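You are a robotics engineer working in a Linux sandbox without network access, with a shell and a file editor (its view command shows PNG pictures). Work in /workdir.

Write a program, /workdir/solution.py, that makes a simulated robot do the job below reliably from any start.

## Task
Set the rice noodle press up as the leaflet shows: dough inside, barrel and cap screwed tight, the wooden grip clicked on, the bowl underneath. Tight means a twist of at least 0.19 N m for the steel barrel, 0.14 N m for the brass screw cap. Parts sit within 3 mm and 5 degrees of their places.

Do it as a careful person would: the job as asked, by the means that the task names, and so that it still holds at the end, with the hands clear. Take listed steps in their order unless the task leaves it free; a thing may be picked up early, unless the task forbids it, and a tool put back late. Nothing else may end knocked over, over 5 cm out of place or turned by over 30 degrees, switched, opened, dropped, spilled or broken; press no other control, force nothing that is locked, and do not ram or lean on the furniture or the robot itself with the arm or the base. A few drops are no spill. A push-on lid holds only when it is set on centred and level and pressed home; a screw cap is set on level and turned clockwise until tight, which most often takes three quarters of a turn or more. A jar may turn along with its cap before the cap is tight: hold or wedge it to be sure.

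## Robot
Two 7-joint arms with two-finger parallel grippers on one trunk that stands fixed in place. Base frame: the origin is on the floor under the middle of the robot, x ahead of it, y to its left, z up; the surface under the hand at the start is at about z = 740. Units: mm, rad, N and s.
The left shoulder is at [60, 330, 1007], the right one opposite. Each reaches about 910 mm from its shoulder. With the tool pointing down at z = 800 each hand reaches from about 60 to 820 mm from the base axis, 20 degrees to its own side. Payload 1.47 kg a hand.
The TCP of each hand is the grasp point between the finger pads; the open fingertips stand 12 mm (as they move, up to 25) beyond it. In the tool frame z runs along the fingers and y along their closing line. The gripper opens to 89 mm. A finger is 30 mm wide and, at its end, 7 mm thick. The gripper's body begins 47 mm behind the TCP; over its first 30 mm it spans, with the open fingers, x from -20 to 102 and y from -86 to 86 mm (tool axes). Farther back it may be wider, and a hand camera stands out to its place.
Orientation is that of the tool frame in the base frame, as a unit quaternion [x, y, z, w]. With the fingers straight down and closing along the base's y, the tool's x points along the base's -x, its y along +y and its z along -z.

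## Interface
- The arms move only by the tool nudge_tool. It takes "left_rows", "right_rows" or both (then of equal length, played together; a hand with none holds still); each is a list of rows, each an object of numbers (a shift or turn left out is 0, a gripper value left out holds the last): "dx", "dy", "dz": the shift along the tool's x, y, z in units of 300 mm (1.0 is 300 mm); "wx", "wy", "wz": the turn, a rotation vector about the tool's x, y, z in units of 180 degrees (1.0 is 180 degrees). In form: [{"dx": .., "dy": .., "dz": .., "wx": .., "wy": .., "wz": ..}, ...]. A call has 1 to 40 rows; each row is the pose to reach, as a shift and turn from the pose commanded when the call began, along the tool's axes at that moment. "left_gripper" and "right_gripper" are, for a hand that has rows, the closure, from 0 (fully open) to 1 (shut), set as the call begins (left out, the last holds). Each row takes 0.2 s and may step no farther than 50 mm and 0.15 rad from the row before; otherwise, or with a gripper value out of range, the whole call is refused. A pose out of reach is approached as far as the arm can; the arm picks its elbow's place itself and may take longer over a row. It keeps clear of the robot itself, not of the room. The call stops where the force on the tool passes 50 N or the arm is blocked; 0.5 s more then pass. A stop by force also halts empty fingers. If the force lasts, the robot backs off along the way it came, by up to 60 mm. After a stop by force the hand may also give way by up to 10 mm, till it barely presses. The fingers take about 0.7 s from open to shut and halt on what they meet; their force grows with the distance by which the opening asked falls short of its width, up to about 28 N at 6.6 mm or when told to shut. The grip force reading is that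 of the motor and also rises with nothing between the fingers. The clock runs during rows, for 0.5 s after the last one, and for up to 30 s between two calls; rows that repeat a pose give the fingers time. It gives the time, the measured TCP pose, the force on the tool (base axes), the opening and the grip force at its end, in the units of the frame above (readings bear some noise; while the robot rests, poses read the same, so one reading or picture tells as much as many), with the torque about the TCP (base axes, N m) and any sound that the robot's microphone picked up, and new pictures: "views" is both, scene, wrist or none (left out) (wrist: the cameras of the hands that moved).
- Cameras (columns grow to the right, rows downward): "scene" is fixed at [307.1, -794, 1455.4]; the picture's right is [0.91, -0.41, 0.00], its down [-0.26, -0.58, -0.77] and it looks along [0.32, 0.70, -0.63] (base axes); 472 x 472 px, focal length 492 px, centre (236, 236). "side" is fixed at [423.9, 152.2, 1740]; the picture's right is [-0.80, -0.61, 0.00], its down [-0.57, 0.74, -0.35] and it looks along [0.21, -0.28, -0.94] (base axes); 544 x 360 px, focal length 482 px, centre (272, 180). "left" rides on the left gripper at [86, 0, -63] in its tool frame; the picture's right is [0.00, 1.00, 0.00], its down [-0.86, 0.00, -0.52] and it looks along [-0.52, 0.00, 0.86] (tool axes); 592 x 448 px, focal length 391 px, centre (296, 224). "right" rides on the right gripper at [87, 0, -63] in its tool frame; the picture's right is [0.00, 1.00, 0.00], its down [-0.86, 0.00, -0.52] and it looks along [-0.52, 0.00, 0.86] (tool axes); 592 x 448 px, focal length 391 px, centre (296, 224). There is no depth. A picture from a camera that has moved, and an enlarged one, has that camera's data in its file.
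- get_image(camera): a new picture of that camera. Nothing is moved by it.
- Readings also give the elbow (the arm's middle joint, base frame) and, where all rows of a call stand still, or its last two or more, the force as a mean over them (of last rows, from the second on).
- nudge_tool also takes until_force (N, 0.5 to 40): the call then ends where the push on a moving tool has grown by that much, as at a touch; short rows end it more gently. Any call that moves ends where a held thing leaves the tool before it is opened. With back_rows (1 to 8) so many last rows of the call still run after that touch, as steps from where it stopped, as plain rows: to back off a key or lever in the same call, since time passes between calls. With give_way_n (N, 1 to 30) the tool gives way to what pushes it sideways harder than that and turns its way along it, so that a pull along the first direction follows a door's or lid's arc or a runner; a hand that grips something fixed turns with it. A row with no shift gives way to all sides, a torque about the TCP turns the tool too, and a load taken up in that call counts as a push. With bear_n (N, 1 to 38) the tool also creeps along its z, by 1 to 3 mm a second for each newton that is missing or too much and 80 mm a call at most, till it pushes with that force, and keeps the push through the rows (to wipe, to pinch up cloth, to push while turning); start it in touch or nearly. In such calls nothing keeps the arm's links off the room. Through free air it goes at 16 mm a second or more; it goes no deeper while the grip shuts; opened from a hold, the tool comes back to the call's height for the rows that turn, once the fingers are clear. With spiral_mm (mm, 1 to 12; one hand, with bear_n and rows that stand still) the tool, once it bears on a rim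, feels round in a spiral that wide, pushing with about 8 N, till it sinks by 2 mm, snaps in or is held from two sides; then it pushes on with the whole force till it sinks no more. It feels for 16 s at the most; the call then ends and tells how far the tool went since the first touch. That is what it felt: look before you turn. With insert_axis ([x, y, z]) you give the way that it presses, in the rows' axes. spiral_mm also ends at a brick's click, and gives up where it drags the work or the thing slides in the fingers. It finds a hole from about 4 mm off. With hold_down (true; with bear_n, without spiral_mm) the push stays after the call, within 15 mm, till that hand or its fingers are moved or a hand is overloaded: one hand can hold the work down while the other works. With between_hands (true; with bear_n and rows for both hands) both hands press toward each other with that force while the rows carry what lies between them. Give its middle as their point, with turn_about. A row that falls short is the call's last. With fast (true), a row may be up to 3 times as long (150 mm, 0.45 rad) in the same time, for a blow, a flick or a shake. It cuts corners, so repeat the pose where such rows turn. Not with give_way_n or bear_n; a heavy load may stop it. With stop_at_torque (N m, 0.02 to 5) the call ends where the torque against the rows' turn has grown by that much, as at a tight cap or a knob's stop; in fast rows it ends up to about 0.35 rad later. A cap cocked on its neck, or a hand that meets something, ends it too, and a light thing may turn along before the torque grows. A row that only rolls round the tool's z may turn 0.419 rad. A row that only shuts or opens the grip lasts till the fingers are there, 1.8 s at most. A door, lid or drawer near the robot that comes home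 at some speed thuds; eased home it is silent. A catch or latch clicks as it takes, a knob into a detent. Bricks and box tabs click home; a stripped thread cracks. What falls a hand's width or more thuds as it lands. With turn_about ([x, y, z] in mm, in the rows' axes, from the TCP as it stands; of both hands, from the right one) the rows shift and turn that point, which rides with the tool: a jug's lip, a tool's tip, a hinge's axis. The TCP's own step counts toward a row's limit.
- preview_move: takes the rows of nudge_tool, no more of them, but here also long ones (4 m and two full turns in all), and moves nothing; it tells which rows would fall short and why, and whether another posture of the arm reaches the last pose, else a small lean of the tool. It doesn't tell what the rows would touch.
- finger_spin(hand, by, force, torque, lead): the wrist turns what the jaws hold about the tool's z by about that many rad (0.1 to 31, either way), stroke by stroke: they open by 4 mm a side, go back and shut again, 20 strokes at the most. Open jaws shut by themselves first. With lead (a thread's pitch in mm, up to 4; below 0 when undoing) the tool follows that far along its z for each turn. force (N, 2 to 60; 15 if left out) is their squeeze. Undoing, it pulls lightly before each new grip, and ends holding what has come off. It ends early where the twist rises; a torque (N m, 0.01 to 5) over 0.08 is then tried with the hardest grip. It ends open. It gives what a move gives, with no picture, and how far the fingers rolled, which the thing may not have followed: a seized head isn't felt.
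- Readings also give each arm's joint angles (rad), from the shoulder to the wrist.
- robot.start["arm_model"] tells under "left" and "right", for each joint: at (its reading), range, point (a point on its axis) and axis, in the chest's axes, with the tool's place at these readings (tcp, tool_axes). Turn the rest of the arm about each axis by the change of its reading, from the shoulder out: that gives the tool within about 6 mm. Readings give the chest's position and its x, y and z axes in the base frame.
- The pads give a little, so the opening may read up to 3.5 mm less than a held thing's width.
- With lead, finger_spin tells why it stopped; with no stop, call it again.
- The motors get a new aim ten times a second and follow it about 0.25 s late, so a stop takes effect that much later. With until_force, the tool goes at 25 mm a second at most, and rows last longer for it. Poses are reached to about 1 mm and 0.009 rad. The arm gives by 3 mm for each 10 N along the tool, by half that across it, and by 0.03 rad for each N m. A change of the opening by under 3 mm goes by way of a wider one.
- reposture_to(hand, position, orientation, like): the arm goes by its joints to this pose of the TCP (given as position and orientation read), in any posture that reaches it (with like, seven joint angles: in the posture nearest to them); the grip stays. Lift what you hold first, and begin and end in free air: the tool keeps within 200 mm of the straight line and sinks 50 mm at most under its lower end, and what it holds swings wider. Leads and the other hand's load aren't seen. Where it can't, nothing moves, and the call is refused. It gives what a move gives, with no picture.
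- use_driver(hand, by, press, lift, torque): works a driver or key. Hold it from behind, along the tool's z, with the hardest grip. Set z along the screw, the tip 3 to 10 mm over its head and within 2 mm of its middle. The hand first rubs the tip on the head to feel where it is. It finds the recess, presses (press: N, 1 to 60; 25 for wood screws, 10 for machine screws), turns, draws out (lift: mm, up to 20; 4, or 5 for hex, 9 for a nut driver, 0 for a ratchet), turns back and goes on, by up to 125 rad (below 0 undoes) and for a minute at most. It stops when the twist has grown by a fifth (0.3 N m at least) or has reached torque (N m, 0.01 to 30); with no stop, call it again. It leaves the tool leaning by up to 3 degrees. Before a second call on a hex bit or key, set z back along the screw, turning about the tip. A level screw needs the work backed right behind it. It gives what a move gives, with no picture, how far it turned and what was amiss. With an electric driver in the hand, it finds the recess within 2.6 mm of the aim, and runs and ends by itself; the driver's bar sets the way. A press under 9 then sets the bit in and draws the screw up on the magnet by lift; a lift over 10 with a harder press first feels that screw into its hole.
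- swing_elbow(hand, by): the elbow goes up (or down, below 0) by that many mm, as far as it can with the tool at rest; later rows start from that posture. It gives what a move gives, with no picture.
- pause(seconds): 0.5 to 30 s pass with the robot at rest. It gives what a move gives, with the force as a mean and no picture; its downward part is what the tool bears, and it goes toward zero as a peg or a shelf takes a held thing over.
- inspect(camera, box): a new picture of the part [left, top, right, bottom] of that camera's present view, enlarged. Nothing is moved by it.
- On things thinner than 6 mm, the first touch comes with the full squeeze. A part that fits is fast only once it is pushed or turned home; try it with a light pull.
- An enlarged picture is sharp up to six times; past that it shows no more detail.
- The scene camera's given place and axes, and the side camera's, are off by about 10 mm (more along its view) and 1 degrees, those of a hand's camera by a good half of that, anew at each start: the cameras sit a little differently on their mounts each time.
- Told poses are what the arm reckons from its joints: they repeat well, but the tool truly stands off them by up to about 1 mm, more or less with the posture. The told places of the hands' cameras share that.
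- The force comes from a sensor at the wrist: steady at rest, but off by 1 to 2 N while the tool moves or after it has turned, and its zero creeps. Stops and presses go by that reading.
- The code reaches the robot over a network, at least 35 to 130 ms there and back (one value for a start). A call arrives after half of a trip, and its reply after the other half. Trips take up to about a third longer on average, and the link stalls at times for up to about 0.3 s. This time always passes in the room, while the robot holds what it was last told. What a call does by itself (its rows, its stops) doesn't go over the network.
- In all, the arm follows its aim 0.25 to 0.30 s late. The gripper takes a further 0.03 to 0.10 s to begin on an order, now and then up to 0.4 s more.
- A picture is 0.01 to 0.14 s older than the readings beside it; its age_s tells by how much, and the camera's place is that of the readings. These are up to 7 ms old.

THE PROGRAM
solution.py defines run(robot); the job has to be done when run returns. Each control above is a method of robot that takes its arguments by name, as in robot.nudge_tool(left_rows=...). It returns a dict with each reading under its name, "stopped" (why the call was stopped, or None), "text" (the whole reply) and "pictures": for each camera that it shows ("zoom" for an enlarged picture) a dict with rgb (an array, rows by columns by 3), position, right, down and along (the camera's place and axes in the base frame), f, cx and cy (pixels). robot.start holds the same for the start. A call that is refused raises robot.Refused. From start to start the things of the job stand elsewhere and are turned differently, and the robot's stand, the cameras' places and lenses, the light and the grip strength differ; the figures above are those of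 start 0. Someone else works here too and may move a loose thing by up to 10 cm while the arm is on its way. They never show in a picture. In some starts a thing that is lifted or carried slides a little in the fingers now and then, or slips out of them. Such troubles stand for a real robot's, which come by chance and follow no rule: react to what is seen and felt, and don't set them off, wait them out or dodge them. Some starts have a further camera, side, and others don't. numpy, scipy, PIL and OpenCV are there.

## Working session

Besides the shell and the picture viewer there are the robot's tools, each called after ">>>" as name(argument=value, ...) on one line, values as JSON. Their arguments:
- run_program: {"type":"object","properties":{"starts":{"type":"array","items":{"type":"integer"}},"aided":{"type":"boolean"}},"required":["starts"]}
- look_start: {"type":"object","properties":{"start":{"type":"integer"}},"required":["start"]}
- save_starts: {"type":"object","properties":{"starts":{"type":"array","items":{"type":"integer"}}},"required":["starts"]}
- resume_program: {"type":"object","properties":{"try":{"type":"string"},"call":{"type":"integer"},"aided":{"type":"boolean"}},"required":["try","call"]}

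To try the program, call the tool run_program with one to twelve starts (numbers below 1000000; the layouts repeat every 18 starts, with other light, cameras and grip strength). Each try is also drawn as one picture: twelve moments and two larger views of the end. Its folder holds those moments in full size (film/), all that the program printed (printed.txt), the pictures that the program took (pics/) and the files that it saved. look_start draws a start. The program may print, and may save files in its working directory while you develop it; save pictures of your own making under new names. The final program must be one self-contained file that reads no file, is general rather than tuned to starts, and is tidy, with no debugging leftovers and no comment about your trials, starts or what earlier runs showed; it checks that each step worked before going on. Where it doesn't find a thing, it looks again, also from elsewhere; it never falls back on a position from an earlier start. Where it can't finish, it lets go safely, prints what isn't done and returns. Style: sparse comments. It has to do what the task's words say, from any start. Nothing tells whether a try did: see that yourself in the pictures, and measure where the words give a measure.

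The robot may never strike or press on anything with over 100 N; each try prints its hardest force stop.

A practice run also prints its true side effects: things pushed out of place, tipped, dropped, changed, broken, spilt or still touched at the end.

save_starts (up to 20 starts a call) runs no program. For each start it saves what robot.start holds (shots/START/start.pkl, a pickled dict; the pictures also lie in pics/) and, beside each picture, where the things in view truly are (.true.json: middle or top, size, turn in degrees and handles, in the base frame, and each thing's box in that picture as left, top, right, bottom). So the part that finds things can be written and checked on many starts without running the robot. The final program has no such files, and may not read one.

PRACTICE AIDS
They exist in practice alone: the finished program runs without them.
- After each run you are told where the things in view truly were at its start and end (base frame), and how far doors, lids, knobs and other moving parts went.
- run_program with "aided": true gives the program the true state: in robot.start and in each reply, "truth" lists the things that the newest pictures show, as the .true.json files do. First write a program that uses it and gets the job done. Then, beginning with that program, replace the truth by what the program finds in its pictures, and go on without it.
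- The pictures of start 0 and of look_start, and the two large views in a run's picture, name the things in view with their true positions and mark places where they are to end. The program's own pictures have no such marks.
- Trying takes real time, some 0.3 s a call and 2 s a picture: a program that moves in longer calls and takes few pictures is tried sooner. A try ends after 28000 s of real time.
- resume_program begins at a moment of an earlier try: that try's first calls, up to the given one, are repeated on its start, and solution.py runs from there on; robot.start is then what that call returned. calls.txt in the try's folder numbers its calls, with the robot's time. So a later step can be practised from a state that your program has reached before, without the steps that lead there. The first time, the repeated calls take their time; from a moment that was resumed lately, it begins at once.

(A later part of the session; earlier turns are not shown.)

```bash
cd /workdir; cat dev/p3_view.py dev/p4_things.py
```

```text
class View:
    """A hand camera's picture, seen through that camera's calibration."""

    def __init__(self, picture, arm):
        self.arm = arm
        self.rgb = picture['rgb'].astype(np.float32)
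        self.told = np.array(picture['position'], float), np.column_stack(
            [picture['right'], picture['down'], picture['along']])
        self.f = picture['f']
        self.centre = np.array([picture['cx'], picture['cy']]) - 0.5
        self.size = np.array(self.rgb.shape[1::-1])
        self.tool = arm.measured()
        self.opening = arm.opening
        self.logs = np.log(cv2.GaussianBlur(self.rgb, (0, 0), 0.8) + 8)

    def pose(self, mount=None):
        mount = self.arm.mount if mount is None else mount
        eye, axes = self.told
        return eye + axes @ mount[:3], axes @ turn(mount[3:])

    @property
    def eye(self):
        return self.pose()[0]

    def project(self, points, mount=None):
        eye, axes = self.pose(mount)
        d = (points - eye) @ axes
        return self.centre + self.f * d[..., :2] / np.maximum(d[..., 2:], 1)

    def scale(self, point):
        """Pixels per mm."""
        return self.f / norm(point - self.eye)

    def inside(self, pixels):
        return ((pixels > 1) & (pixels < self.size - 2)).all(-1)

    def sample(self, image, pixels):
        flat = pixels.reshape(-1, 1, 2).astype(np.float32)
        out = [cv2.remap(image, flat[i:i + 30000], None, cv2.INTER_LINEAR, borderMode=cv2.BORDER_REPLICATE)
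               for i in range(0, len(flat), 30000)]
        return np.concatenate(out).reshape(pixels.shape[:-1] + image.shape[2:])

    def normals(self, points, tangents):
        pixels = self.project(points)
        along = unit(self.project(points + 0.2 * tangents) - pixels)
        return pixels, along[..., ::-1] * [1, -1]

    def tones(self):
        """Brightness, redness and yellowness of each pixel, against the table's."""
        r, g, b = np.moveaxis(self.logs - self.arm.table_colour, -1, 0)
        return np.dstack([g, r - g, g - b]).astype(np.float32)

    def skins(self):
        """How much each pixel looks pale, brass, red and blue."""
        light, red, yellow = np.moveaxis(self.tones, -1, 0)
        brass, blue = ramp(yellow, 0.22, 0.45), ramp(yellow, -0.32, -0.52)
        pale = ramp(red + 0.5 * yellow, -0.04, -0.18) * ramp(red, -0.32, -0.22) * (1 - blue) * ramp(light, -1.3, -0.8)
        return np.dstack([pale, brass, ramp(red, 0.06, 0.19) * (1 - brass), blue]).astype(np.float32)

    def table(self):
        """A mask of the table with what is on it."""
        wood = (abs(self.tones[..., 1:]) < [0.06, 0.12]).all(-1).astype(np.uint8)
        wood = cv2.morphologyEx(wood, cv2.MORPH_OPEN, np.ones((9, 9), np.uint8))
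        return cv2.fillConvexPoly(wood, cv2.convexHull(cv2.findNonZero(wood)), 1) if wood.any() else wood

    def sees(self, points):
        """Whether each point is in the picture and not behind a finger or the stand."""
        clear = self.inside(self.project(points))
        gap, tip = self.opening / 2, fingertip(self.opening)
        for side in (1, -1):
            clear &= past_box(self.eye, points, *self.tool, (-16, side * (gap + 0.5), -50), (16, side * (gap + 17), tip + 1))
        return clear if self.arm.stand is None else clear & past_stand(self.eye, points, self.arm.stand)


def past_box(eye, points, origin, axes, low, high):
    """Whether the line of sight to each point misses a box."""
    start, ray = (points - origin) @ axes, (eye - points) @ axes + 1e-9
    a, b = (low - start) / ray, (high - start) / ray
    return np.maximum(np.minimum(a, b).max(-1), 0) > np.minimum(np.maximum(a, b).min(-1), 1)


def past_stand(eye, points, place):
    x, y = BRIDGE[0] + 2, BRIDGE[1] + 2
    corners = ((-x, -y, BRIDGE_UNDER - 2), y), ((-x, 68, TABLE), y), ((-x, -68, TABLE), -y)
    return np.all([past_box(eye, points, np.r_[place[:2], 0], turn_z(place[2]), low, (x, end, BRIDGE_TOP))
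                   for low, end in corners], 0)


def stand_edges(place, eye):
    """Points of the bridge's outline as seen from the eye, with tangents and outward directions."""
    local = turn_z(-place[2]) @ (eye - [*place[:2], 0])
    points, outward = [], []
    for axis, side in itertools.product((0, 1), (1, -1)):
        out = np.eye(3)[axis] * side
        z = BRIDGE_UNDER if local @ out > BRIDGE[axis] else BRIDGE_TOP
        for s in np.linspace(-0.93, 0.93, (40, 20)[axis]):
            points.append(out * BRIDGE[axis] + np.eye(3)[1 - axis] * s * BRIDGE[1 - axis] + UP * z)
            outward.append(out)
    for out in heading(np.linspace(0, 2 * math.pi, 30, endpoint=False)):
        points.append(out * OUTLET + UP * (BRIDGE_UNDER if local @ out < OUTLET else BRIDGE_TOP))
        outward.append(-out)
    return np.array(points), np.cross(UP, outward), np.array(outward)


def from_stand(place, points):
    return points @ turn_z(place[2]).T + [*place[:2], 0]


def stand_marks(view, place, reach):
    """Where the green of the bridge ends, within reach (mm) of where it should."""
    points, tangents, outward = stand_edges(place, view.eye)
    world, axes = from_stand(place, points), turn_z(place[2]).T
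    pixels, normal = view.normals(world, tangents @ axes)
    normal *= np.sign(((view.project(world + outward @ axes) - pixels) * normal).sum(1))[:, None]
    span = reach * view.scale(world.mean(0)) + 2
    steps = np.arange(-span, span, 0.25)
    track = pixels[:, None] + steps[:, None] * normal[:, None]
    balanced = view.rgb / np.exp(view.arm.table_colour)
    profile = view.sample(balanced[..., 0] - 0.75 * balanced[..., 1], track)
    rise = gaussian_filter1d(profile, 3, axis=1, order=1)
    best = rise.argmax(1)
    good = ((best > 2) & (best < len(steps) - 3) & view.inside(track).all(1)
            & (profile.min(1) < -0.01) & (profile[:, -1] > 0.05))
    return points[good], (pixels + steps[best][:, None] * normal)[good], normal[good]


def fit_stand(views, place, reaches, calibrate):
    """The stand's x, y and yaw; with calibrate, also the mount of the views' camera."""
    arm = views[0].arm

    def misses(x):
        mount = x[3:] if calibrate else None
        gaps = [((v.project(from_stand(x[:3], p), mount) - u) * n).sum(1) / v.scale(np.r_[x[:2], BRIDGE_TOP])
                for v, (p, u, n) in zip(views, marks)]
        return np.concatenate(gaps + [x[3:6] / 40, x[6:] * 25, (x[:3] - start) / 100])

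    start = np.array(place, float)
    for reach in reaches:
        marks = [stand_marks(v, place, reach) for v in views]
        x = np.r_[place, arm.mount] if calibrate else place
        found = least_squares(misses, x, loss='cauchy', f_scale=max(0.2, reach / 6), x_scale='jac')
        place = found.x[:3]
        if calibrate:
            arm.mount = found.x[3:]
    return place, int((abs(found.fun) < 0.8).sum()) / len(views)


def find_stand(views, spots):
    """The best of the spots for a green bridge with a steel collar; with its yaw and score."""
    def greenness(view, points):
        pixels = view.project(points)
        green = (view.tones[..., 1] < -0.28) & (view.tones[..., 2] > -0.55)
        return np.where(view.inside(pixels), view.sample(green.astype(np.float32), pixels), 0.4)

    around = heading(np.linspace(0, 2 * math.pi, 12, endpoint=False))
    deck = lattice((-26, 26), np.linspace(-74, 74, 7), (BRIDGE_TOP,))
    beside = lattice((-44, 44), (-50, -25, 0, 25, 50), (BRIDGE_TOP,))
    best = (-9, None)
    for view in views:
        at = np.c_[spots, np.zeros(len(spots))][:, None]
        collar = (greenness(view, at + around * 31 + UP * BRIDGE_TOP).mean(1)
                  - greenness(view, at + around * 6 + UP * BRIDGE_TOP).mean(1))
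        for k in np.argsort(-collar)[:12]:
            yaws = np.linspace(-math.pi / 2, math.pi / 2, 46)
            shapes = [np.array([from_stand([*spots[k], a], s) for a in yaws]) for s in (deck, beside)]
            score = collar[k] + greenness(view, shapes[0]).mean(1) - greenness(view, shapes[1]).mean(1)
            if score.max() > best[0]:
                best = (float(score.max()), np.r_[spots[k], yaws[score.argmax()]])
    return best[1], best[0]


PALE, BRASS, RED, BLUE, MIRROR = range(5)


class Shape:
    """A turned part: its section as (radius, height) corners, anticlockwise, and the skin of each face."""

    def __init__(self, section, skins, ring=None, patch=None, creases=()):
        self.corners = np.array(section, float)
        self.skins = np.broadcast_to(skins, len(section))
        self.ring, self.patch, self.creases = ring, patch, creases
        self.radius, self.height = self.corners.max(0)
        self.runs = np.roll(self.corners, -1, 0) - self.corners
        self.normals = unit(self.runs[:, ::-1] * [1, -1])
        self.solid = np.zeros((int(self.height * 4) + 9, int(self.radius * 4) + 9), np.uint8)
        cv2.fillPoly(self.solid, [np.int32(self.corners * 4 + [0, 4])], 1)
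        self.solid = cv2.erode(self.solid, np.ones((3, 3), np.uint8))

    def contour(self, eye):
        """The edges that an eye in the part's frame sees: points, tangents, ways into the face, skins."""
        around = heading(np.linspace(0, 2 * math.pi, 48, endpoint=False))
        found = []
        for k, (r, z) in enumerate(self.corners):
            (nr, nz), (dr, dz) = self.normals[k], self.runs[k]
            facing = [(around @ eye - r) * self.normals[j, 0] + (eye[2] - z) * self.normals[j, 1] > 0 for j in (k - 1, k)]
            for j, own, other, way in ((k - 1, *facing, -1), (k, *facing[::-1], 1)):
                marked = self.skins[k] != self.skins[k - 1] and self.skins[j] != MIRROR
                edge = own & (~other | marked)
                out = around[edge & (np.arange(48) % (1 if r > 10 else 3) == 0) & (r > 0)]
                into = unit(self.runs[j]) * way
                found.append((out * r + UP * z, np.cross(UP, out), out * into[0] + UP * into[1], self.skins[j]))
            if k in self.creases:
                out = around[facing[0] & facing[1]]
                found.append((out * r + UP * z, np.cross(UP, out), -out, MIRROR))
            cosine = (r * nr - (eye[2] - z) * nz) / (nr * norm(eye[:2]) + 1e-9)
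            if abs(cosine) < 1 and nr > 0 and abs(dz) > 6:
                along = (np.arange(int(abs(dz) / 4)) + 0.5)[:, None] / int(abs(dz) / 4)
                for side in (1, -1):
                    out = heading(math.atan2(eye[1], eye[0]) + side * math.acos(cosine))
                    points = out * (r + dr * along) + UP * (z + dz * along)
                    found.append((points, points * 0 + unit(out * dr + UP * dz), points * 0 - out, self.skins[k]))
        points, tangents, inward = (np.concatenate([f[i] for f in found]) for i in range(3))
        skins = np.concatenate([np.full(len(f[0]), f[3]) for f in found])
        rays = points[:, None] + unit(eye - points)[:, None] * np.r_[np.geomspace(1, 12, 12), 15:110:2.5][:, None]
        rows = np.clip(rays[..., 2] * 4 + 4.5, 0, self.solid.shape[0] - 1).astype(int)
        columns = np.clip(np.hypot(rays[..., 0], rays[..., 1]) * 4 + 0.5, 0, self.solid.shape[1] - 1).astype(int)
        free = ~self.solid[rows, columns].any(1)
        return points[free], tangents[free], inward[free], skins[free]


# A standing part is noticed by a ring (skin, inner and outer radius, height), a fallen one by a patch
# (skin, radius, height).
SHAPES = {
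    'disc': Shape([(0, 0), (19.5, 0), (21, 1.5), (21, 14.5), (19.5, 16), (0, 16)], BRASS,
                  (BRASS, 0, 21, 12), (BRASS, 19, 8), creases=(1, 2, 3, 4)),
    'barrel': Shape([(26.5, 0), (29.8, 0), (29.8, 12), (25, 12), (25, 94), (24, 95), (23, 95), (22, 94), (22, 9), (26.5, 9)],
                    [PALE, MIRROR, PALE, MIRROR, PALE, PALE, PALE, MIRROR, MIRROR, MIRROR],
                    (PALE, 21.5, 25.5, 95), (PALE, 27, 47)),
    'dough': Shape([(0, 0), (15, 0), (18, 3), (18, 42), (15, 45), (0, 45)], PALE, (PALE, 0, 20, 24), (PALE, 20, 22)),
    'plunger': Shape([(0, 0), (19, 0), (21, 2), (21, 10), (6, 10), (6, 83), (4.5, 85), (0, 85)],
                     [PALE] * 4 + [MIRROR, PALE, PALE, MIRROR], (PALE, 0, 21, 8), (PALE, 17, 6)),
    'cap': Shape([(26, 0), (29, 0), (29, 20), (7, 20), (7, 17), (10.5, 13), (26, 13)], BRASS,
                 (BRASS, 7, 29, 16), (BRASS, 26, 10), creases=(0, 1, 2, 3, 5)),
    'grip': Shape([(7.5, 0), (15, 0), (15, 13), (24, 19.5), (23.3, 31), (12.5, 37), (0, 38), (0, 12), (7.5, 12)], RED,
                  (RED, 0, 24, 25), (RED, 22, 22), creases=(0, 1)),
    'bowl': Shape([(0, 0), (27, 0), (44, 20), (49, 30), (51, 44), (53.5, 44), (53.5, 47), (50, 47), (50, 44),
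                   (46, 44), (40, 22), (24, 6), (0, 6)], [PALE] * 4 + [BLUE] * 4 + [PALE] * 5,
                  (BLUE, 49, 54, 46), (PALE, 46, 28)),
    'plate': Shape([(0, 0), (45, 0), (45, 5), (0, 5)], BLUE, (BLUE, 0, 45, 4), (BLUE, 45, 3)),
    'collar': Shape([(0, 0), (28, 0), (28, 8), (0, 8)], PALE),
}
# Lying steel mirrors the ceiling instead of the table.
LYING = {
    'barrel': Shape(SHAPES['barrel'].corners, [PALE] * 7 + [MIRROR] * 3),
    'plunger': Shape(SHAPES['plunger'].corners, PALE),
}
EITHER_WAY_UP = ('disc', 'dough', 'plate')


@dataclass
class Thing:
    """A part by the middle of its underside and its axis; score tells how well pictures bear that out."""
    name: str
    foot: np.ndarray
    axis: np.ndarray
    score: float = 0.0
    merit: float = 0.0

    @property
    def shape(self):
        return LYING[self.name] if self.name in LYING and abs(self.axis[2]) < 0.6 else SHAPES[self.name]

    @property
    def frame(self):
        return turn(swing(UP, self.axis + [1e-7, 0, 0]))

    @property
    def middle(self):
        return self.at(self.shape.height / 2)

    @property
    def lean(self):
        return angle(UP, self.axis)

    @property
    def top(self):
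        return self.middle[2] + self.extent(UP)

    @property
    def bottom(self):
        return self.middle[2] - self.extent(-UP)

    @property
    def standing(self):
        """Whether it is upright on the table, or on the plate."""
        return self.lean < 0.01 and self.foot[2] < TABLE + 7

    def at(self, height):
        return self.foot + self.axis * height

    def extent(self, direction):
        """How far it reaches from its middle in that direction."""
        along = self.axis @ direction
        return (self.shape.corners @ [norm(self.axis - along * direction), along]).max() - along * self.shape.height / 2

    def hull(self):
        """Points of the cylinder that encloses it."""
        ring = np.r_[heading(YAWS[::3]) * self.shape.radius, [[0, 0, 0]]] @ self.frame.T
        return np.r_[self.foot + ring, self.at(self.shape.height) + ring]

    def outline(self, view):
        return self.foot + self.shape.contour((view.eye - self.foot) @ self.frame)[0] @ self.frame.T

    def shown_by(self, view):
        return view.sees(self.outline(view)).mean() > 0.5

    def reversed(self):
        return replace(self, foot=self.at(self.shape.height), axis=-self.axis)

    def moved(self, twist):
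        axis = turn(twist[3:]) @ self.axis
        return replace(self, foot=self.middle + twist[:3] - axis * self.shape.height / 2, axis=axis)


def resting(name, spot, axis):
    """The part with that axis on the table, its middle over the spot."""
    thing = Thing(name, spot - axis * SHAPES[name].height / 2, axis)
    return replace(thing, foot=thing.foot + UP * (TABLE - thing.bottom))


def shifts(*vectors):
    return [np.r_[v, 0, 0, 0] for v in vectors]


def sliding(reach):
    return shifts([reach, 0, 0], [0, reach, 0])


def shifting(reach):
    return shifts(*np.eye(3) * reach)


def tumbling(thing, reach):
    return shifting(reach) + [np.r_[0, 0, 0, axis * reach / 27] for axis in thing.frame.T[:2]]


def evidence(view, thing, twists, blur):
    """Edge strength across each outline point, and how far each twist moves the point there."""
    frame = thing.frame
    points, tangents, inward, skins = thing.shape.contour((view.eye - thing.foot) @ frame)
    points, tangents, inward = thing.foot + points @ frame.T, tangents @ frame.T, inward @ frame.T
    seen = view.sees(points)
    if seen.sum() <= 0.3 * len(seen):
        return None
    points, tangents, inward, skins = points[seen], tangents[seen], inward[seen], skins[seen]
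    pixels, normal = view.normals(points, tangents)
    normal *= np.sign(((pixels - view.project(points + 0.2 * inward)) * normal).sum(1))[:, None]
    motion = np.array([((view.project(points + 0.01 * (t[:3] + np.cross(t[3:], points - thing.middle))) - pixels)
                        * normal).sum(1) * 200 for t in twists])
    span = int(abs(motion).sum(0).max()) + 12
    track = pixels[:, None] + normal[:, None] * (np.arange(-span, span + 1) / 2)[:, None]
    own = view.sample(view.skins, track)[np.arange(len(skins)), :, skins % MIRROR] * (skins != MIRROR)[:, None]
    contrast = np.clip(-gaussian_filter1d(own, 2, axis=1, order=1) * 7, 0, 1.2)
    slope = gaussian_filter1d(view.sample(view.tones, track), 1.5, axis=1, order=1) * [1, 3, 2]
    strength = contrast + 0.6 * np.tanh(np.linalg.norm(slope, axis=-1) * 8)
    width = int(np.linalg.norm(motion, axis=0).mean() * blur / 2) * 2 + 1
    return maximum_filter1d(strength, width, axis=1), motion, contrast[skins != MIRROR, span - 2:span + 3].max(1)


def fit(views, thing, twists, levels=5, stiffness=0.01):
    """Moves the thing by up to the twists, coarse to fine, till its outline lies on the pictures' edges."""
    twists = np.array(twists)
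    steps = {1: 9, 2: 9, 3: 7}.get(len(twists), 5)
    grid = lattice(*[np.linspace(-1, 1, steps)] * len(twists))
    total = np.zeros(len(twists))
    for level in range(levels + 1):
        size = 0.5 ** level
        found = [e for e in (evidence(v, thing, twists * size, 1.6 / (steps - 1)) for v in views) if e]
        if not found:
            return replace(thing, score=0.0, merit=0.0)
        if level < levels:
            merit = 0
            for strength, motion, _ in found:
                at = grid @ motion + strength.shape[1] // 2
                low, rows = at.astype(int), np.arange(len(strength))
                merit = merit + (strength[rows, low] * (1 + low - at) + strength[rows, low + 1] * (at - low)).sum(1)
            merit = merit / sum(len(e[0]) for e in found) - stiffness * ((total + grid * size) ** 2).sum(1)
            step = grid[merit.argmax()] * size
            total += step
            thing = thing.moved(step @ twists)
    contrasts = np.concatenate([e[2] for e in found])
    explained = sum(len(e[0]) for e in found) * (merit.max() - 0.2) / len(views)
    return replace(thing, merit=explained, score=float(np.minimum(contrasts * 1.5, 1).sum() / max(len(contrasts), 1)))


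def sightings(views, name, low, high):
    """Spots on the table where a picture shows the part's ring."""
    skin, inner, outer, z = SHAPES[name].ring
    xs, ys = np.arange(low[0], high[0], 2.0), np.arange(low[1], high[1], 2.0)
    grid = lattice(xs, ys, [TABLE + z]).reshape(len(xs), len(ys), 3)
    r = np.hypot(*np.meshgrid(*[np.arange(-32, 33) * 2.0] * 2))
    ring = (r >= inner) & (r <= outer)
    rest = ~ring & (r >= inner - 6) & (r <= outer + 6)
    kernel = (ring / ring.sum() - rest / rest.sum()).astype(np.float32)
    spots = []
    for view in views:
        pixels = view.project(grid)
        match = cv2.filter2D(view.sample(view.skins[..., skin].copy(), pixels), -1, kernel) * view.inside(pixels)
        peaks = (match == maximum_filter(match, 15)) & (match > 0.15)
        spots += zip(match[peaks], grid[peaks] - UP * z)
    chosen = []
    for _, spot in sorted(spots, key=lambda s: -s[0]):
        if all(norm(spot - other) > 20 for other in chosen):
            chosen.append(spot)
    return chosen[:6]


def patches(views, name, low, high, others):
    """Places in space where the pictures show a patch of the part's skin that is none of the other things."""
    skin, radius, _ = SHAPES[name].patch
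    axes = np.arange(low[0], high[0], 6), np.arange(low[1], high[1], 6), TABLE + np.arange(10, 270, 10)
    grid = lattice(*axes)
    votes, voters = np.zeros((2, len(grid)))
    for view in views:
        image = view.skins[..., skin] * view.table()
        for outline in others(view, skin):
            cv2.fillConvexPoly(image, cv2.convexHull(np.int32(view.project(outline).clip(-9999, 9999))), 0)
        size = radius * view.f / (view.eye[2] - TABLE - 30)
        image = cv2.GaussianBlur(image, (0, 0), size * 0.5) - cv2.GaussianBlur(image, (0, 0), size * 1.3)
        near = np.nonzero(view.inside(view.project(grid)))[0]
        seen = near[view.sees(grid[near])]
        if len(seen):
            votes[seen] += view.sample(image, view.project(grid[seen]))
            voters[seen] += 1
    match = (votes / (voters + 1) - 0.0002 * (grid[:, 2] - TABLE)).reshape([len(a) for a in axes])
    peaks = ((match == maximum_filter(match, 7)) & (match > 0.04)).ravel()
    return list(grid[peaks][np.argsort(-match.ravel()[peaks])])


def rough_poses(views, name, spot):
    """Ways in which the part may explain the pictures, with its patch near the spot."""
    k = np.arange(38 if name in EITHER_WAY_UP else 70)
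    z = 1 - k / 34.5
    axes = heading(k * 2.39996) * np.sqrt(1 - z ** 2)[:, None] + z[:, None] * UP
    _, radius, height = SHAPES[name].patch

    def best(things, count):
        ranked = sorted(things, key=lambda t: (t.bottom < TABLE - 12, -t.merit))
        return [t for t in ranked if t.axis[2] > 0][:count] + [t for t in ranked if t.axis[2] <= 0][:count]

    found = best([fit(views, Thing(name, spot - a * height, a), shifting(5 + radius / 3), 1) for a in axes], 3)
    found = best([fit(views, t, tumbling(t, 8), 3) for t in found], 1)
    return found + [fit(views, resting(name, spot, way * UP), sliding(20), 4) for way in (1, -1)]


def refined(views, thing):
    """The closest fit with all freedoms; a plumb one if that does about as well."""
    thing = fit(views, thing, tumbling(thing, 5))
    if thing.name in EITHER_WAY_UP and thing.axis[2] < 0:
        thing = thing.reversed()
    plumb = math.copysign(1, thing.axis[2]) * UP
    if angle(thing.axis, plumb) < 0.2:
        level = fit(views, replace(thing, foot=thing.middle - plumb * thing.shape.height / 2, axis=plumb), shifting(3))
        if angle(thing.axis, plumb) < 0.07 or level.merit > 0.92 * thing.merit:
            return level
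    return thing


def dough_offset(view, barrel):
    """How far off the barrel's axis the dough's dark top shows against the bore."""
    shoulder = np.r_[fit([view], barrel, sliding(3)).foot[:2], DOUGH_SHOULDER]
    offsets, image = lattice(*[np.arange(-5, 5.1, 0.25)] * 2, [0]), view.tones.sum(-1)
    inside, outside = (view.sample(image, view.project(shoulder + offsets[:, None] + r * heading(YAWS)))
                       for r in SHAPES['dough'].radius + np.array([-0.4, 0.4]))
    return offsets[np.tanh((outside - inside) * 4).mean(1).argmax()]


def find_leaflet(views):
    """The two ends of the leaflet's lower edge, or None."""
    xs, ys = np.arange(500, 1100, 3.0), np.arange(-650, 650, 3.0)
    grid = lattice(xs, ys, [TABLE]).reshape(len(xs), len(ys), 3)
    edge = []
    for view in views:
        seen = view.sees(grid)
        paper = (view.sample(view.skins[..., PALE].copy(), view.project(grid)) > 0.7) & seen
        paper = cv2.morphologyEx(paper.astype(np.uint8), cv2.MORPH_OPEN, np.ones((3, 3), np.uint8))
        _, labels, boxes, _ = cv2.connectedComponentsWithStats(paper)
        for k in np.nonzero(boxes[1:, cv2.CC_STAT_WIDTH] * 3 > 140)[0] + 1:
            columns = np.nonzero((labels == k).any(0))[0]
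            rows = (labels == k).argmax(0)[columns]
            edge += list(grid[rows, columns, :2][seen[rows - 3, columns]])
    if len(edge) < 40:
        return None
    edge = np.array(edge)
    lines = []
    for a in np.arange(-0.7, 0.7, 0.01):
        depth = edge @ heading(a)[:2]
        counts, levels = np.histogram(depth, np.arange(depth.min(), depth.max() + 9, 4))
        lines.append((counts.max(), a, levels[counts.argmax()] + 2))
    _, a, level = max(lines)
    edge = edge[abs(edge @ heading(a)[:2] - level) < 5]
    return edge[edge[:, 1].argmin()], edge[edge[:, 1].argmax()]
```

```bash
cd /workdir; cat dev/p5_room.py
```

```text
@dataclass
class Fitting:
    """How a part is held, and the heights of its underside at the press.

    Held from above, the fingertips are at the height tips over its underside. Held aslant, the pads
    are at its waist; the second waist is for fingers that come from its underside.
    """
    width: float
    tips: float
    waists: tuple
    entry: float
    seat: float
    rim: float = 0.0
    twist: float = 0.0
    lying: float = math.pi / 2


FITTINGS = {
    'disc': Fitting(42, 5.5, (10.5,), entry=COLLAR_TOP, seat=BRIDGE_TOP, rim=COLLAR_TOP),
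    'barrel': Fitting(50, 62, (60, 38), entry=BRIDGE_TOP + 16, seat=BRIDGE_TOP + 7, twist=0.40, lying=1.62),
    'dough': Fitting(36, 28, (26,), entry=BRIDGE_TOP + 96, seat=BRIDGE_TOP + 16, rim=BRIDGE_TOP + 96),
    'plunger': Fitting(12, 50, (30,), entry=BRIDGE_TOP + 96, seat=BRIDGE_TOP + 61, lying=1.78),
    'cap': Fitting(58, 4, (11, 9), entry=BRIDGE_TOP + 146, seat=BRIDGE_TOP + 90, twist=0.30),
    'grip': Fitting(48, 17, (23, 24), entry=BRIDGE_TOP + 146, seat=BRIDGE_TOP + 134),
}
PITCH, THREAD = 3.0, 6.0
STEP = 5.0
FINE_TILTS = (0.0, 0.08, 0.16, 0.24, 0.32, 0.4)
WIDE_TILTS = (0.0, 0.12, 0.18) + tuple(way * t for way in (1, -1) for t in np.arange(0.24, 3.15, 0.12))


@dataclass
class Hold:
    """The tool's pose in the frame of the part that it holds."""
    name: str
    p: np.ndarray
    R: np.ndarray
    width: float
    opening: float
    risk: float = 0.0

    def pose(self, thing, yaw):
        frame = thing.frame @ turn_z(yaw)
        return thing.foot + frame @ self.p, frame @ self.R

    def thing(self, p, R):
        frame = R @ self.R.T
        return Thing(self.name, p - frame @ self.p, frame[:, 2])

    def as_seen(self, thing, p, R):
        """The hold on a thing seen there, which the closing fingers have centred between them."""
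        if self.name != 'bowl':
            y = R[:, 1]
            axis = unit(thing.axis - (thing.axis @ y) * y)
            middle = thing.middle - ((thing.middle - p) @ y) * y
            thing = replace(thing, foot=middle - axis * thing.shape.height / 2, axis=axis)
        frame = R @ self.R.T
        frame = turn(swing(frame[:, 2], thing.axis)) @ frame
        return replace(self, p=frame.T @ (p - thing.foot), R=frame.T @ R)


Plan = collections.namedtuple('Plan', 'cost arm hold start start_yaw goal goal_yaw')
Stroke = collections.namedtuple('Stroke', 'worth arm R entry start end exit drags')


def holds(name, tilts, spare=15):
    """Ways to hold the part, with the fingers tilted by so much against its axis."""
    if name == 'bowl':
        for side, tilt, flare in itertools.product((1, -1), tilts, (0.14, 0.5)):
            R = turn([0, flare, 0]) @ attitude(side * math.pi / 2, tilt)
            if abs(tilt) < 0.55:
                yield Hold(name, [50 - 14 * flare, 0, 29] - R[:, 2] * fingertip(6), R, 6, 15 + spare, 4 * flare)
        return
    fitting = FITTINGS[name]
    for tilt in tilts:
        R, waists = attitude(0, tilt), fitting.waists[int(abs(tilt) > 1.95):]
        if abs(tilt) < 0.45:
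            places = [(UP * max(fitting.tips, 2 + 15 * math.sin(abs(tilt))), 0)]
        else:
            places = []
            for waist, (inset, risk) in itertools.product(waists[:1], ((11, 0.5), (6, 1.5))):
                # The fingers' corners have to clear the table both when the part stands and when it lies.
                headroom = waist if abs(tilt) < math.pi / 2 else SHAPES[name].height - waist
                aside = np.clip((fitting.width / 2 - headroom) / 1.4, inset - 15, 15 - inset)
                aside *= np.clip(1.3 * math.sin(2 * tilt), -1, 1)
                places.append((UP * waist + inset * R[:, 2] + aside * R[:, 0], risk))
        for tips, risk in places:
            yield Hold(name, tips - R[:, 2] * fingertip(fitting.width), R, fitting.width, fitting.width + spare, risk)


def rise(p, R, level):
    """The shift between the fingers, as steep as may be, that takes their tips up to that level."""
    way = UP - R[2, 1] * R[:, 1]
    return way * max(level - (p + 20 * R[:, 2])[2], 0) / way[2]


@functools.lru_cache(None)
def hand_shape(opening, width):
    """Points in the tool's frame, each with a radius, that cover the hand."""
    gap, tip = opening / 2, max(fingertip(opening), fingertip(width))
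    knuckle = np.array([55 + 0.37 * opening, -36 - 0.33 * opening])
    link = np.linspace([gap + 16, tip - 42], knuckle, 4)
    finger = [(16, y, z) for y in (gap, gap + 7) for z in (tip, tip - 13, tip - 26, tip - 40)]
    finger += [(9, gap + 14, tip - 10), (9, gap + 14, tip - 26)] + [(8, y, z) for y, z in link]
    points = [(x * share, y * side, z, 0) for x, y, z in finger for share in (-1, 0, 1) for side in (1, -1)]
    for z, back, front, half in ((-46, -17, 27, 42), (-54, -21, 30, 52), (-72, -24, 32, 53), (-90, -27, 34, 53),
                                 (-110, -30, 36, 52), (-130, -34, 37, 50), (-150, -37, 38, 46)):
        rim = np.r_[lattice((back, front), np.linspace(4 - half, half - 4, 7)),
                    lattice(np.linspace(back + 4, front - 4, 3), (-half, half))]
        points += [(x, y, z, 0) for x, y in rim]
    for x, z, half in ((-43, -82, 18), (-56, -82, 18), (-56, -101, 18), (-56, -120, 18), (55, -103, 5),
                       (74, -77, 15), (87, -70, 15), (99, -65, 15), (111, -86, 15)):
        points += [(x, y, z, 0) for y in (-half, 0, half)]
    return np.array(points + [(0, 0, z, 48) for z in (-195, -220, -247)])


class Room:
    """What stands on the table, as upright blocks to keep the arms clear of."""

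    def __init__(self):
        self.stand = None
        self.leaflet = None
        self.things = {}
        self.failed = []

    def from_press(self, point):
        """A point's place across and along the bridge."""
        return (point[..., :2] - self.stand[:2]) @ turn_z(self.stand[2])[:2, :2]

    def blocks(self, without=(), tower=COLLAR_TOP):
        """Rows of x, y, yaw, half length, half width, rounding, top and underside."""
        rows = [(0,) * 8]
        if self.stand is not None:
            rows += [(*self.stand, *BRIDGE, 0, BRIDGE_TOP, BRIDGE_UNDER), (*self.stand, 0, 0, 30, tower, BRIDGE_UNDER)]
            for x, y, *size in ((0, 77, 34, 7, 0, BRIDGE_TOP), (0, 86, 54, 17, 0, TABLE + 9),
                                (44, 88, 0, 0, 8, TABLE + 14), (-44, 88, 0, 0, 8, TABLE + 14)):
                rows += [(*at[:2], self.stand[2], *size, 0) for at in from_stand(self.stand, lattice([x], [y, -y], [0]))]
        if self.leaflet is not None:
            a, b = self.leaflet
            yaw = math.atan2(b[0] - a[0], a[1] - b[1]) + math.pi
            for depth in np.arange(0, 135, 9):
                middle = (a + b) / 2 + heading(yaw)[:2] * (depth + 200) / 2
                rows.append((*middle, yaw, (200 - depth) / 2, norm(b - a) / 2, 0, TABLE + 2 * (depth + 9), 0))
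        for name, t in self.things.items():
            if name not in without:
                rounding = t.shape.radius * abs(t.axis[2])
                rows.append((*t.middle[:2], math.atan2(t.axis[1], t.axis[0]), t.shape.height / 2 * math.sin(t.lean),
                             t.shape.radius - rounding, rounding, t.top, t.bottom))
        return np.array(rows, float)

    def outlines(self, without, view, skin):
        """Outlines of the known things that have that skin."""
        known = [t for name, t in self.things.items() if name != without]
        known.append(Thing('collar', np.r_[self.stand[:2], BRIDGE_TOP], UP))
        found = [t.outline(view) for t in known if skin in t.shape.skins]
        if self.leaflet is not None:
            edge = np.c_[self.leaflet, [TABLE, TABLE]]
            found.append(np.r_[edge - [4, 0, 0], edge + [135, 0, 270]])
        return found

    @staticmethod
    def gaps(spheres, blocks):
        """How far each sphere is beside, above and below each block."""
        dx, dy = spheres[:, :1] - blocks[:, 0], spheres[:, 1:2] - blocks[:, 1]
        c, s = np.cos(blocks[:, 2]), np.sin(blocks[:, 2])
        beside = np.hypot(np.maximum(abs(dx * c + dy * s) - blocks[:, 3], 0),
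                          np.maximum(abs(dy * c - dx * s) - blocks[:, 4], 0))
        z, radius = spheres[:, 2:3], spheres[:, 3:]
        return beside - blocks[:, 5] - radius, z - radius - blocks[:, 6], blocks[:, 7] - z - radius

    @staticmethod
    def body(arm, p, R, opening, width, hold=None):
        hand = hand_shape(round(opening), round(width))
        forearm = arm.forearm(p, R)
        spheres = [np.c_[p + hand[:, :3] @ R.T, hand[:, 3]], np.c_[forearm, np.full(len(forearm), 58)]]
        if hold:
            spheres.append(np.pad(hold.thing(p, R).hull(), ((0, 0), (0, 1))))
        return np.concatenate(spheres)

    def clearance(self, body, blocks, underneath=False):
        if (body[:, 2] - body[:, 3]).min() < TABLE + 1:
            return 0.0
        return np.max(self.gaps(body, blocks)[:3 if underneath else 2], 0).min()

    def open_to(self, eye, points, blocks):
        """The share of the points that nothing hides from the eye."""
        rays = points[:, None] + unit(eye - points)[:, None] * np.arange(10, 220, 10)[:, None]
        hidden = (np.max(self.gaps(np.pad(rays.reshape(-1, 3), ((0, 0), (0, 1))), blocks), 0) <= 0).any(1)
        return 1 - hidden.reshape(len(points), -1).any(1).mean()

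    def strain(self, arm, p, R, hold, blocks, underneath=False):
        """How awkward or cramped a pose is; infinite if it will not do."""
        effort = arm.effort(p, R)
        if effort == math.inf:
            return effort
        clear = self.clearance(self.body(arm, p, R, hold.opening, hold.width), blocks, underneath)
        if clear < 2:
            return math.inf
        again = sum(a is arm and norm(p - q) < 25 and np.trace(R.T @ S) > 2.9 for a, q, S in self.failed)
        return effort + (max(14 - clear, 0) / 5) ** 2 + 10 * again

    def beside(self, point, without):
        blocks = self.blocks(without)
        return self.gaps(np.r_[point, 0][None], blocks)[0][0], blocks[:, 6]

    def lowered(self, thing, most=math.inf):
        """The thing at rest on whatever is under its middle, if that is no farther than most."""
        beside, tops = self.beside(thing.middle, [thing.name])
        gap = thing.bottom - np.max(tops[(beside <= 0) & (tops < thing.middle[2])], initial=TABLE)
        return replace(thing, foot=thing.foot - gap * UP) if abs(gap) < most else thing

    def bears(self, thing):
        """Whether there is something for the thing to rest on."""
        beside, tops = self.beside(thing.middle, [thing.name])
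        under = (beside < thing.shape.radius) & (tops > thing.bottom - 8) & (tops < thing.middle[2] + 5)
        return abs(thing.bottom - TABLE) < 7 or under.any()

    def way_out(self, thing, R):
        """The level shift that takes the thing from under the bridge."""
        across = heading(self.stand[2])
        x, y = self.from_press(thing.middle)
        side = -np.sign(R[:, 2] @ across) if abs(R[:, 2] @ across) > 0.6 else np.sign(x)
        overlap = BRIDGE[0] + 3 + thing.extent(-np.sign(x) * across) - abs(x)
        if overlap < 0 or abs(y) > BRIDGE[1] or thing.bottom > BRIDGE_UNDER - 30:
            return np.zeros(3)
        return side * across * (BRIDGE[0] + 6 + thing.extent(-side * across) - side * x)

    def best_yaw(self, arm, hold, thing, blocks):
        options = [(math.inf, 0.0)]
        frame = thing.frame
        for yaw in YAWS + math.atan2(thing.axis[1], thing.axis[0]):
            if -(frame @ turn_z(yaw) @ hold.R)[2, 2] > math.cos(MOST_LEAN):
                p, R = hold.pose(thing, yaw)
                cost = arm.effort(p, R)
                if cost < math.inf:
                    out = self.way_out(thing, R)
                    cost = self.strain(arm, p + out, R, hold, blocks) + 4 * R[2, 1] ** 2
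                    if out.any():
                        cost += self.strain(arm, p, R, hold, blocks, abs(out @ R[:, 1]) < 6)
                options.append((cost, yaw))
        return min(options)

    def plan(self, arms, thing, goals, tilts=WIDE_TILTS, gone=(), tower=COLLAR_TOP):
        """The easiest way to take the thing to one of the goals, or None."""
        here, there = self.blocks([thing.name, *gone], tower), self.blocks([thing.name, *gone])
        starts = [thing, thing.reversed()] if thing.name in EITHER_WAY_UP and not thing.standing else [thing]
        best = Plan(math.inf, *[None] * 6)
        for spare in (15, 8) if goals else ():
            for start, arm, hold in itertools.product(starts, arms, holds(thing.name, tilts, spare)):
                picking, start_yaw = self.best_yaw(arm, hold, start, here)
                for rank, goal in enumerate(goals):
                    cost = picking + hold.risk + 0.3 * rank
                    if cost < best.cost:
                        placing, goal_yaw = self.best_yaw(arm, hold, goal, there)
                        if cost + 2 * placing < best.cost:
                            best = Plan(cost + 2 * placing, arm, hold, start, start_yaw, goal, goal_yaw)
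            if best.arm:
                return best
        return None

    def passes(self, arm, p, R, blocks, underneath=True):
        """Whether the shut hand can be there."""
        return arm.effort(p, R) < math.inf and self.clearance(self.body(arm, p, R, 0, 0), blocks, underneath) > 2

    def mouth(self, arm, p, R, blocks):
        """The nearest place level with p from which the shut hand can go straight up; or None."""
        for back in np.arange(0, 130, 10):
            place = p - back * unit(R[:, 2] * [1, 1, 0])
            if self.passes(arm, place, R, blocks, underneath=False):
                return place
            if not self.passes(arm, place, R, blocks):
                break
        return None

    def gains(self, thing, way, arms):
        """How much easier to get at the thing is after each step that it can slide that way."""
        blocks, hull = self.blocks([thing.name]), np.pad(thing.hull(), ((0, 0), (0, 1)))
        ease = []
        for shift in np.arange(0, 110, STEP)[:, None] * way:
            if len(ease) > 2 and np.max(self.gaps(hull + [*shift, 0], blocks), 0).min() < 1:
                break
            middle = thing.middle + shift
            beside, tops = self.beside(middle, [thing.name])
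            far, off = min(norm(middle - arm.shoulder) for arm in arms), self.from_press(middle)
            ease.append(np.min(beside[tops > TABLE + 10], initial=70) - 0.2 * max(far - 600, 0)
                        + min(abs(off[0]), BRIDGE[0]) + 0.5 * min(norm(off), 170))
        return np.array(ease) - ease[0]

    def stroke(self, arms, thing):
        """The best stroke of the shut fingers to push a thing into the open, or drag it by its top; or None."""
        if thing.bottom > TABLE + 12:
            return None
        others, everything = self.blocks([thing.name]), self.blocks()
        flat = thing.name != 'bowl' and abs(thing.axis[2]) > 0.97 and thing.top < BRIDGE_UNDER
        ways = [(way, self.gains(thing, way, arms)) for way in heading(YAWS[::3] + self.stand[2])]
        best = Stroke(1, *[None] * 7)
        for arm, yaw, lean, roll in itertools.product(arms, YAWS[::3], (0, 0.3, 0.6, 0.85, 1.09), np.arange(-3, 4) * 0.52):
            R = attitude(self.stand[2] + yaw, lean, roll)
            corners = lattice((-15, 15), (-7, 7), [fingertip(0)]) @ R.T
            toe, tip = corners[corners[:, 2] < corners[:, 2].min() + 3].mean(0), corners.mean(0)
            if arm.effort(thing.middle - tip, R) == math.inf:
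                continue
            for (way, gains), edge in itertools.product(ways, (0, 0.5, 0.75) if flat else (0,)):
                if edge:
                    start = np.r_[thing.middle[:2], thing.top + 5] + edge * thing.shape.radius * way - toe
                    start += way * (not lean) * ((corners - tip) @ way).max() * edge
                else:
                    start = np.r_[(thing.middle - tip)[:2], TABLE + 3.5 - toe[2]]
                    start -= way * (thing.extent(-way) + STEP + ((corners - tip) @ way).max())
                cost = 20 * edge * thing.shape.height / thing.shape.radius
                if gains.max() - cost < best.worth or not self.passes(arm, start, R, everything):
                    continue
                steps = 0
                while steps < gains.argmax() + (not edge) and self.passes(arm, start + STEP * (steps + 1) * way, R, others):
                    steps += 1
                cost += arm.effort(start, R) + 20 * sum(a is arm and norm(start - p) < 25 for a, p, _ in self.failed)
                worth, end = gains[max(steps - (not edge), 0)] - cost, start + STEP * steps * way
                if worth > best.worth:
                    entry, leave = self.mouth(arm, start, R, everything), self.mouth(arm, end, R, others)
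                    if entry is not None and leave is not None:
                        best = Stroke(worth, arm, R, entry, start, end, leave, bool(edge))
        return best if best.arm else None

    def route(self, arm, p, R, opening, margin=18.0):
        """Poses that rise, pass over everything on the way, and come straight down at the goal.

        With a load the way may bend, if that keeps it lower.
        """
        attitude_at, turned = arm.blend(p, R)
        way = (p - arm.p) * [1, 1, 0]
        shares = np.linspace(0, 1, 2 + int(max(norm(way) / 20, turned / 0.1)))[:, None]
        attitudes = [attitude_at(s) for s in shares[:, 0]]
        blocks = self.blocks([arm.hold.name] if arm.hold else [])
        floor = TABLE + (25 if arm.hold else 110)
        options = []
        for bend in (0, 0.15, -0.15, 0.3, -0.3) if arm.hold else (0,):
            points = arm.p + shares * (p - arm.p) + bend * np.sin(math.pi * shares) * np.cross(UP, way)
            for _ in range(2):
                for point, attitude_there in zip(points, attitudes):
                    body = self.body(arm, *arm.within_reach(point, attitude_there), opening, opening, arm.hold)
                    beside, above, _ = self.gaps(body, blocks)
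                    point[2] += max(np.max(margin - above[beside < margin], initial=0), floor - body[:, 2].min())
                z = maximum_filter1d(points[:, 2], 3)
                points[:, 2] = np.minimum(np.maximum.accumulate(z), np.maximum.accumulate(z[::-1])[::-1])
            if not bend or all(arm.effort(*pose) < math.inf for pose in zip(points, attitudes)):
                options.append((points[:, 2].mean() + 40 * abs(bend), bend, points))
        return list(zip(min(options)[2], attitudes)) + [(p, R)]

    def free_spots(self, thing, arms, shun=None):
        """Places within easy reach, with room all round and not before the bridge; the nearest first."""
        size = max(thing.shape.radius, thing.shape.height / 2 * (not thing.standing))
        spots = lattice(np.arange(440, 700, 20), np.arange(-440, 441, 20), [TABLE])
        beside = self.gaps(np.c_[spots, np.full(len(spots), size)], self.blocks([thing.name]))[0].min(1)
        beside = np.minimum(beside, abs(self.from_press(spots)[:, 1]) - 50 - size)
        if shun is not None:
            beside = np.minimum(beside, np.linalg.norm(spots - shun, axis=1) - 130)
        cost = np.maximum(75 - beside, 0) * 8 + np.linalg.norm(spots - thing.foot, axis=1)
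        chosen = []
        for k in np.argsort(cost):
            near = any(380 < norm((spots[k] - arm.shoulder)[:2]) < 620 for arm in arms)
            if near and beside[k] > 25 and all(norm(spots[k] - other) > 70 for other in chosen):
                chosen.append(spots[k])
                yield spots[k]
```

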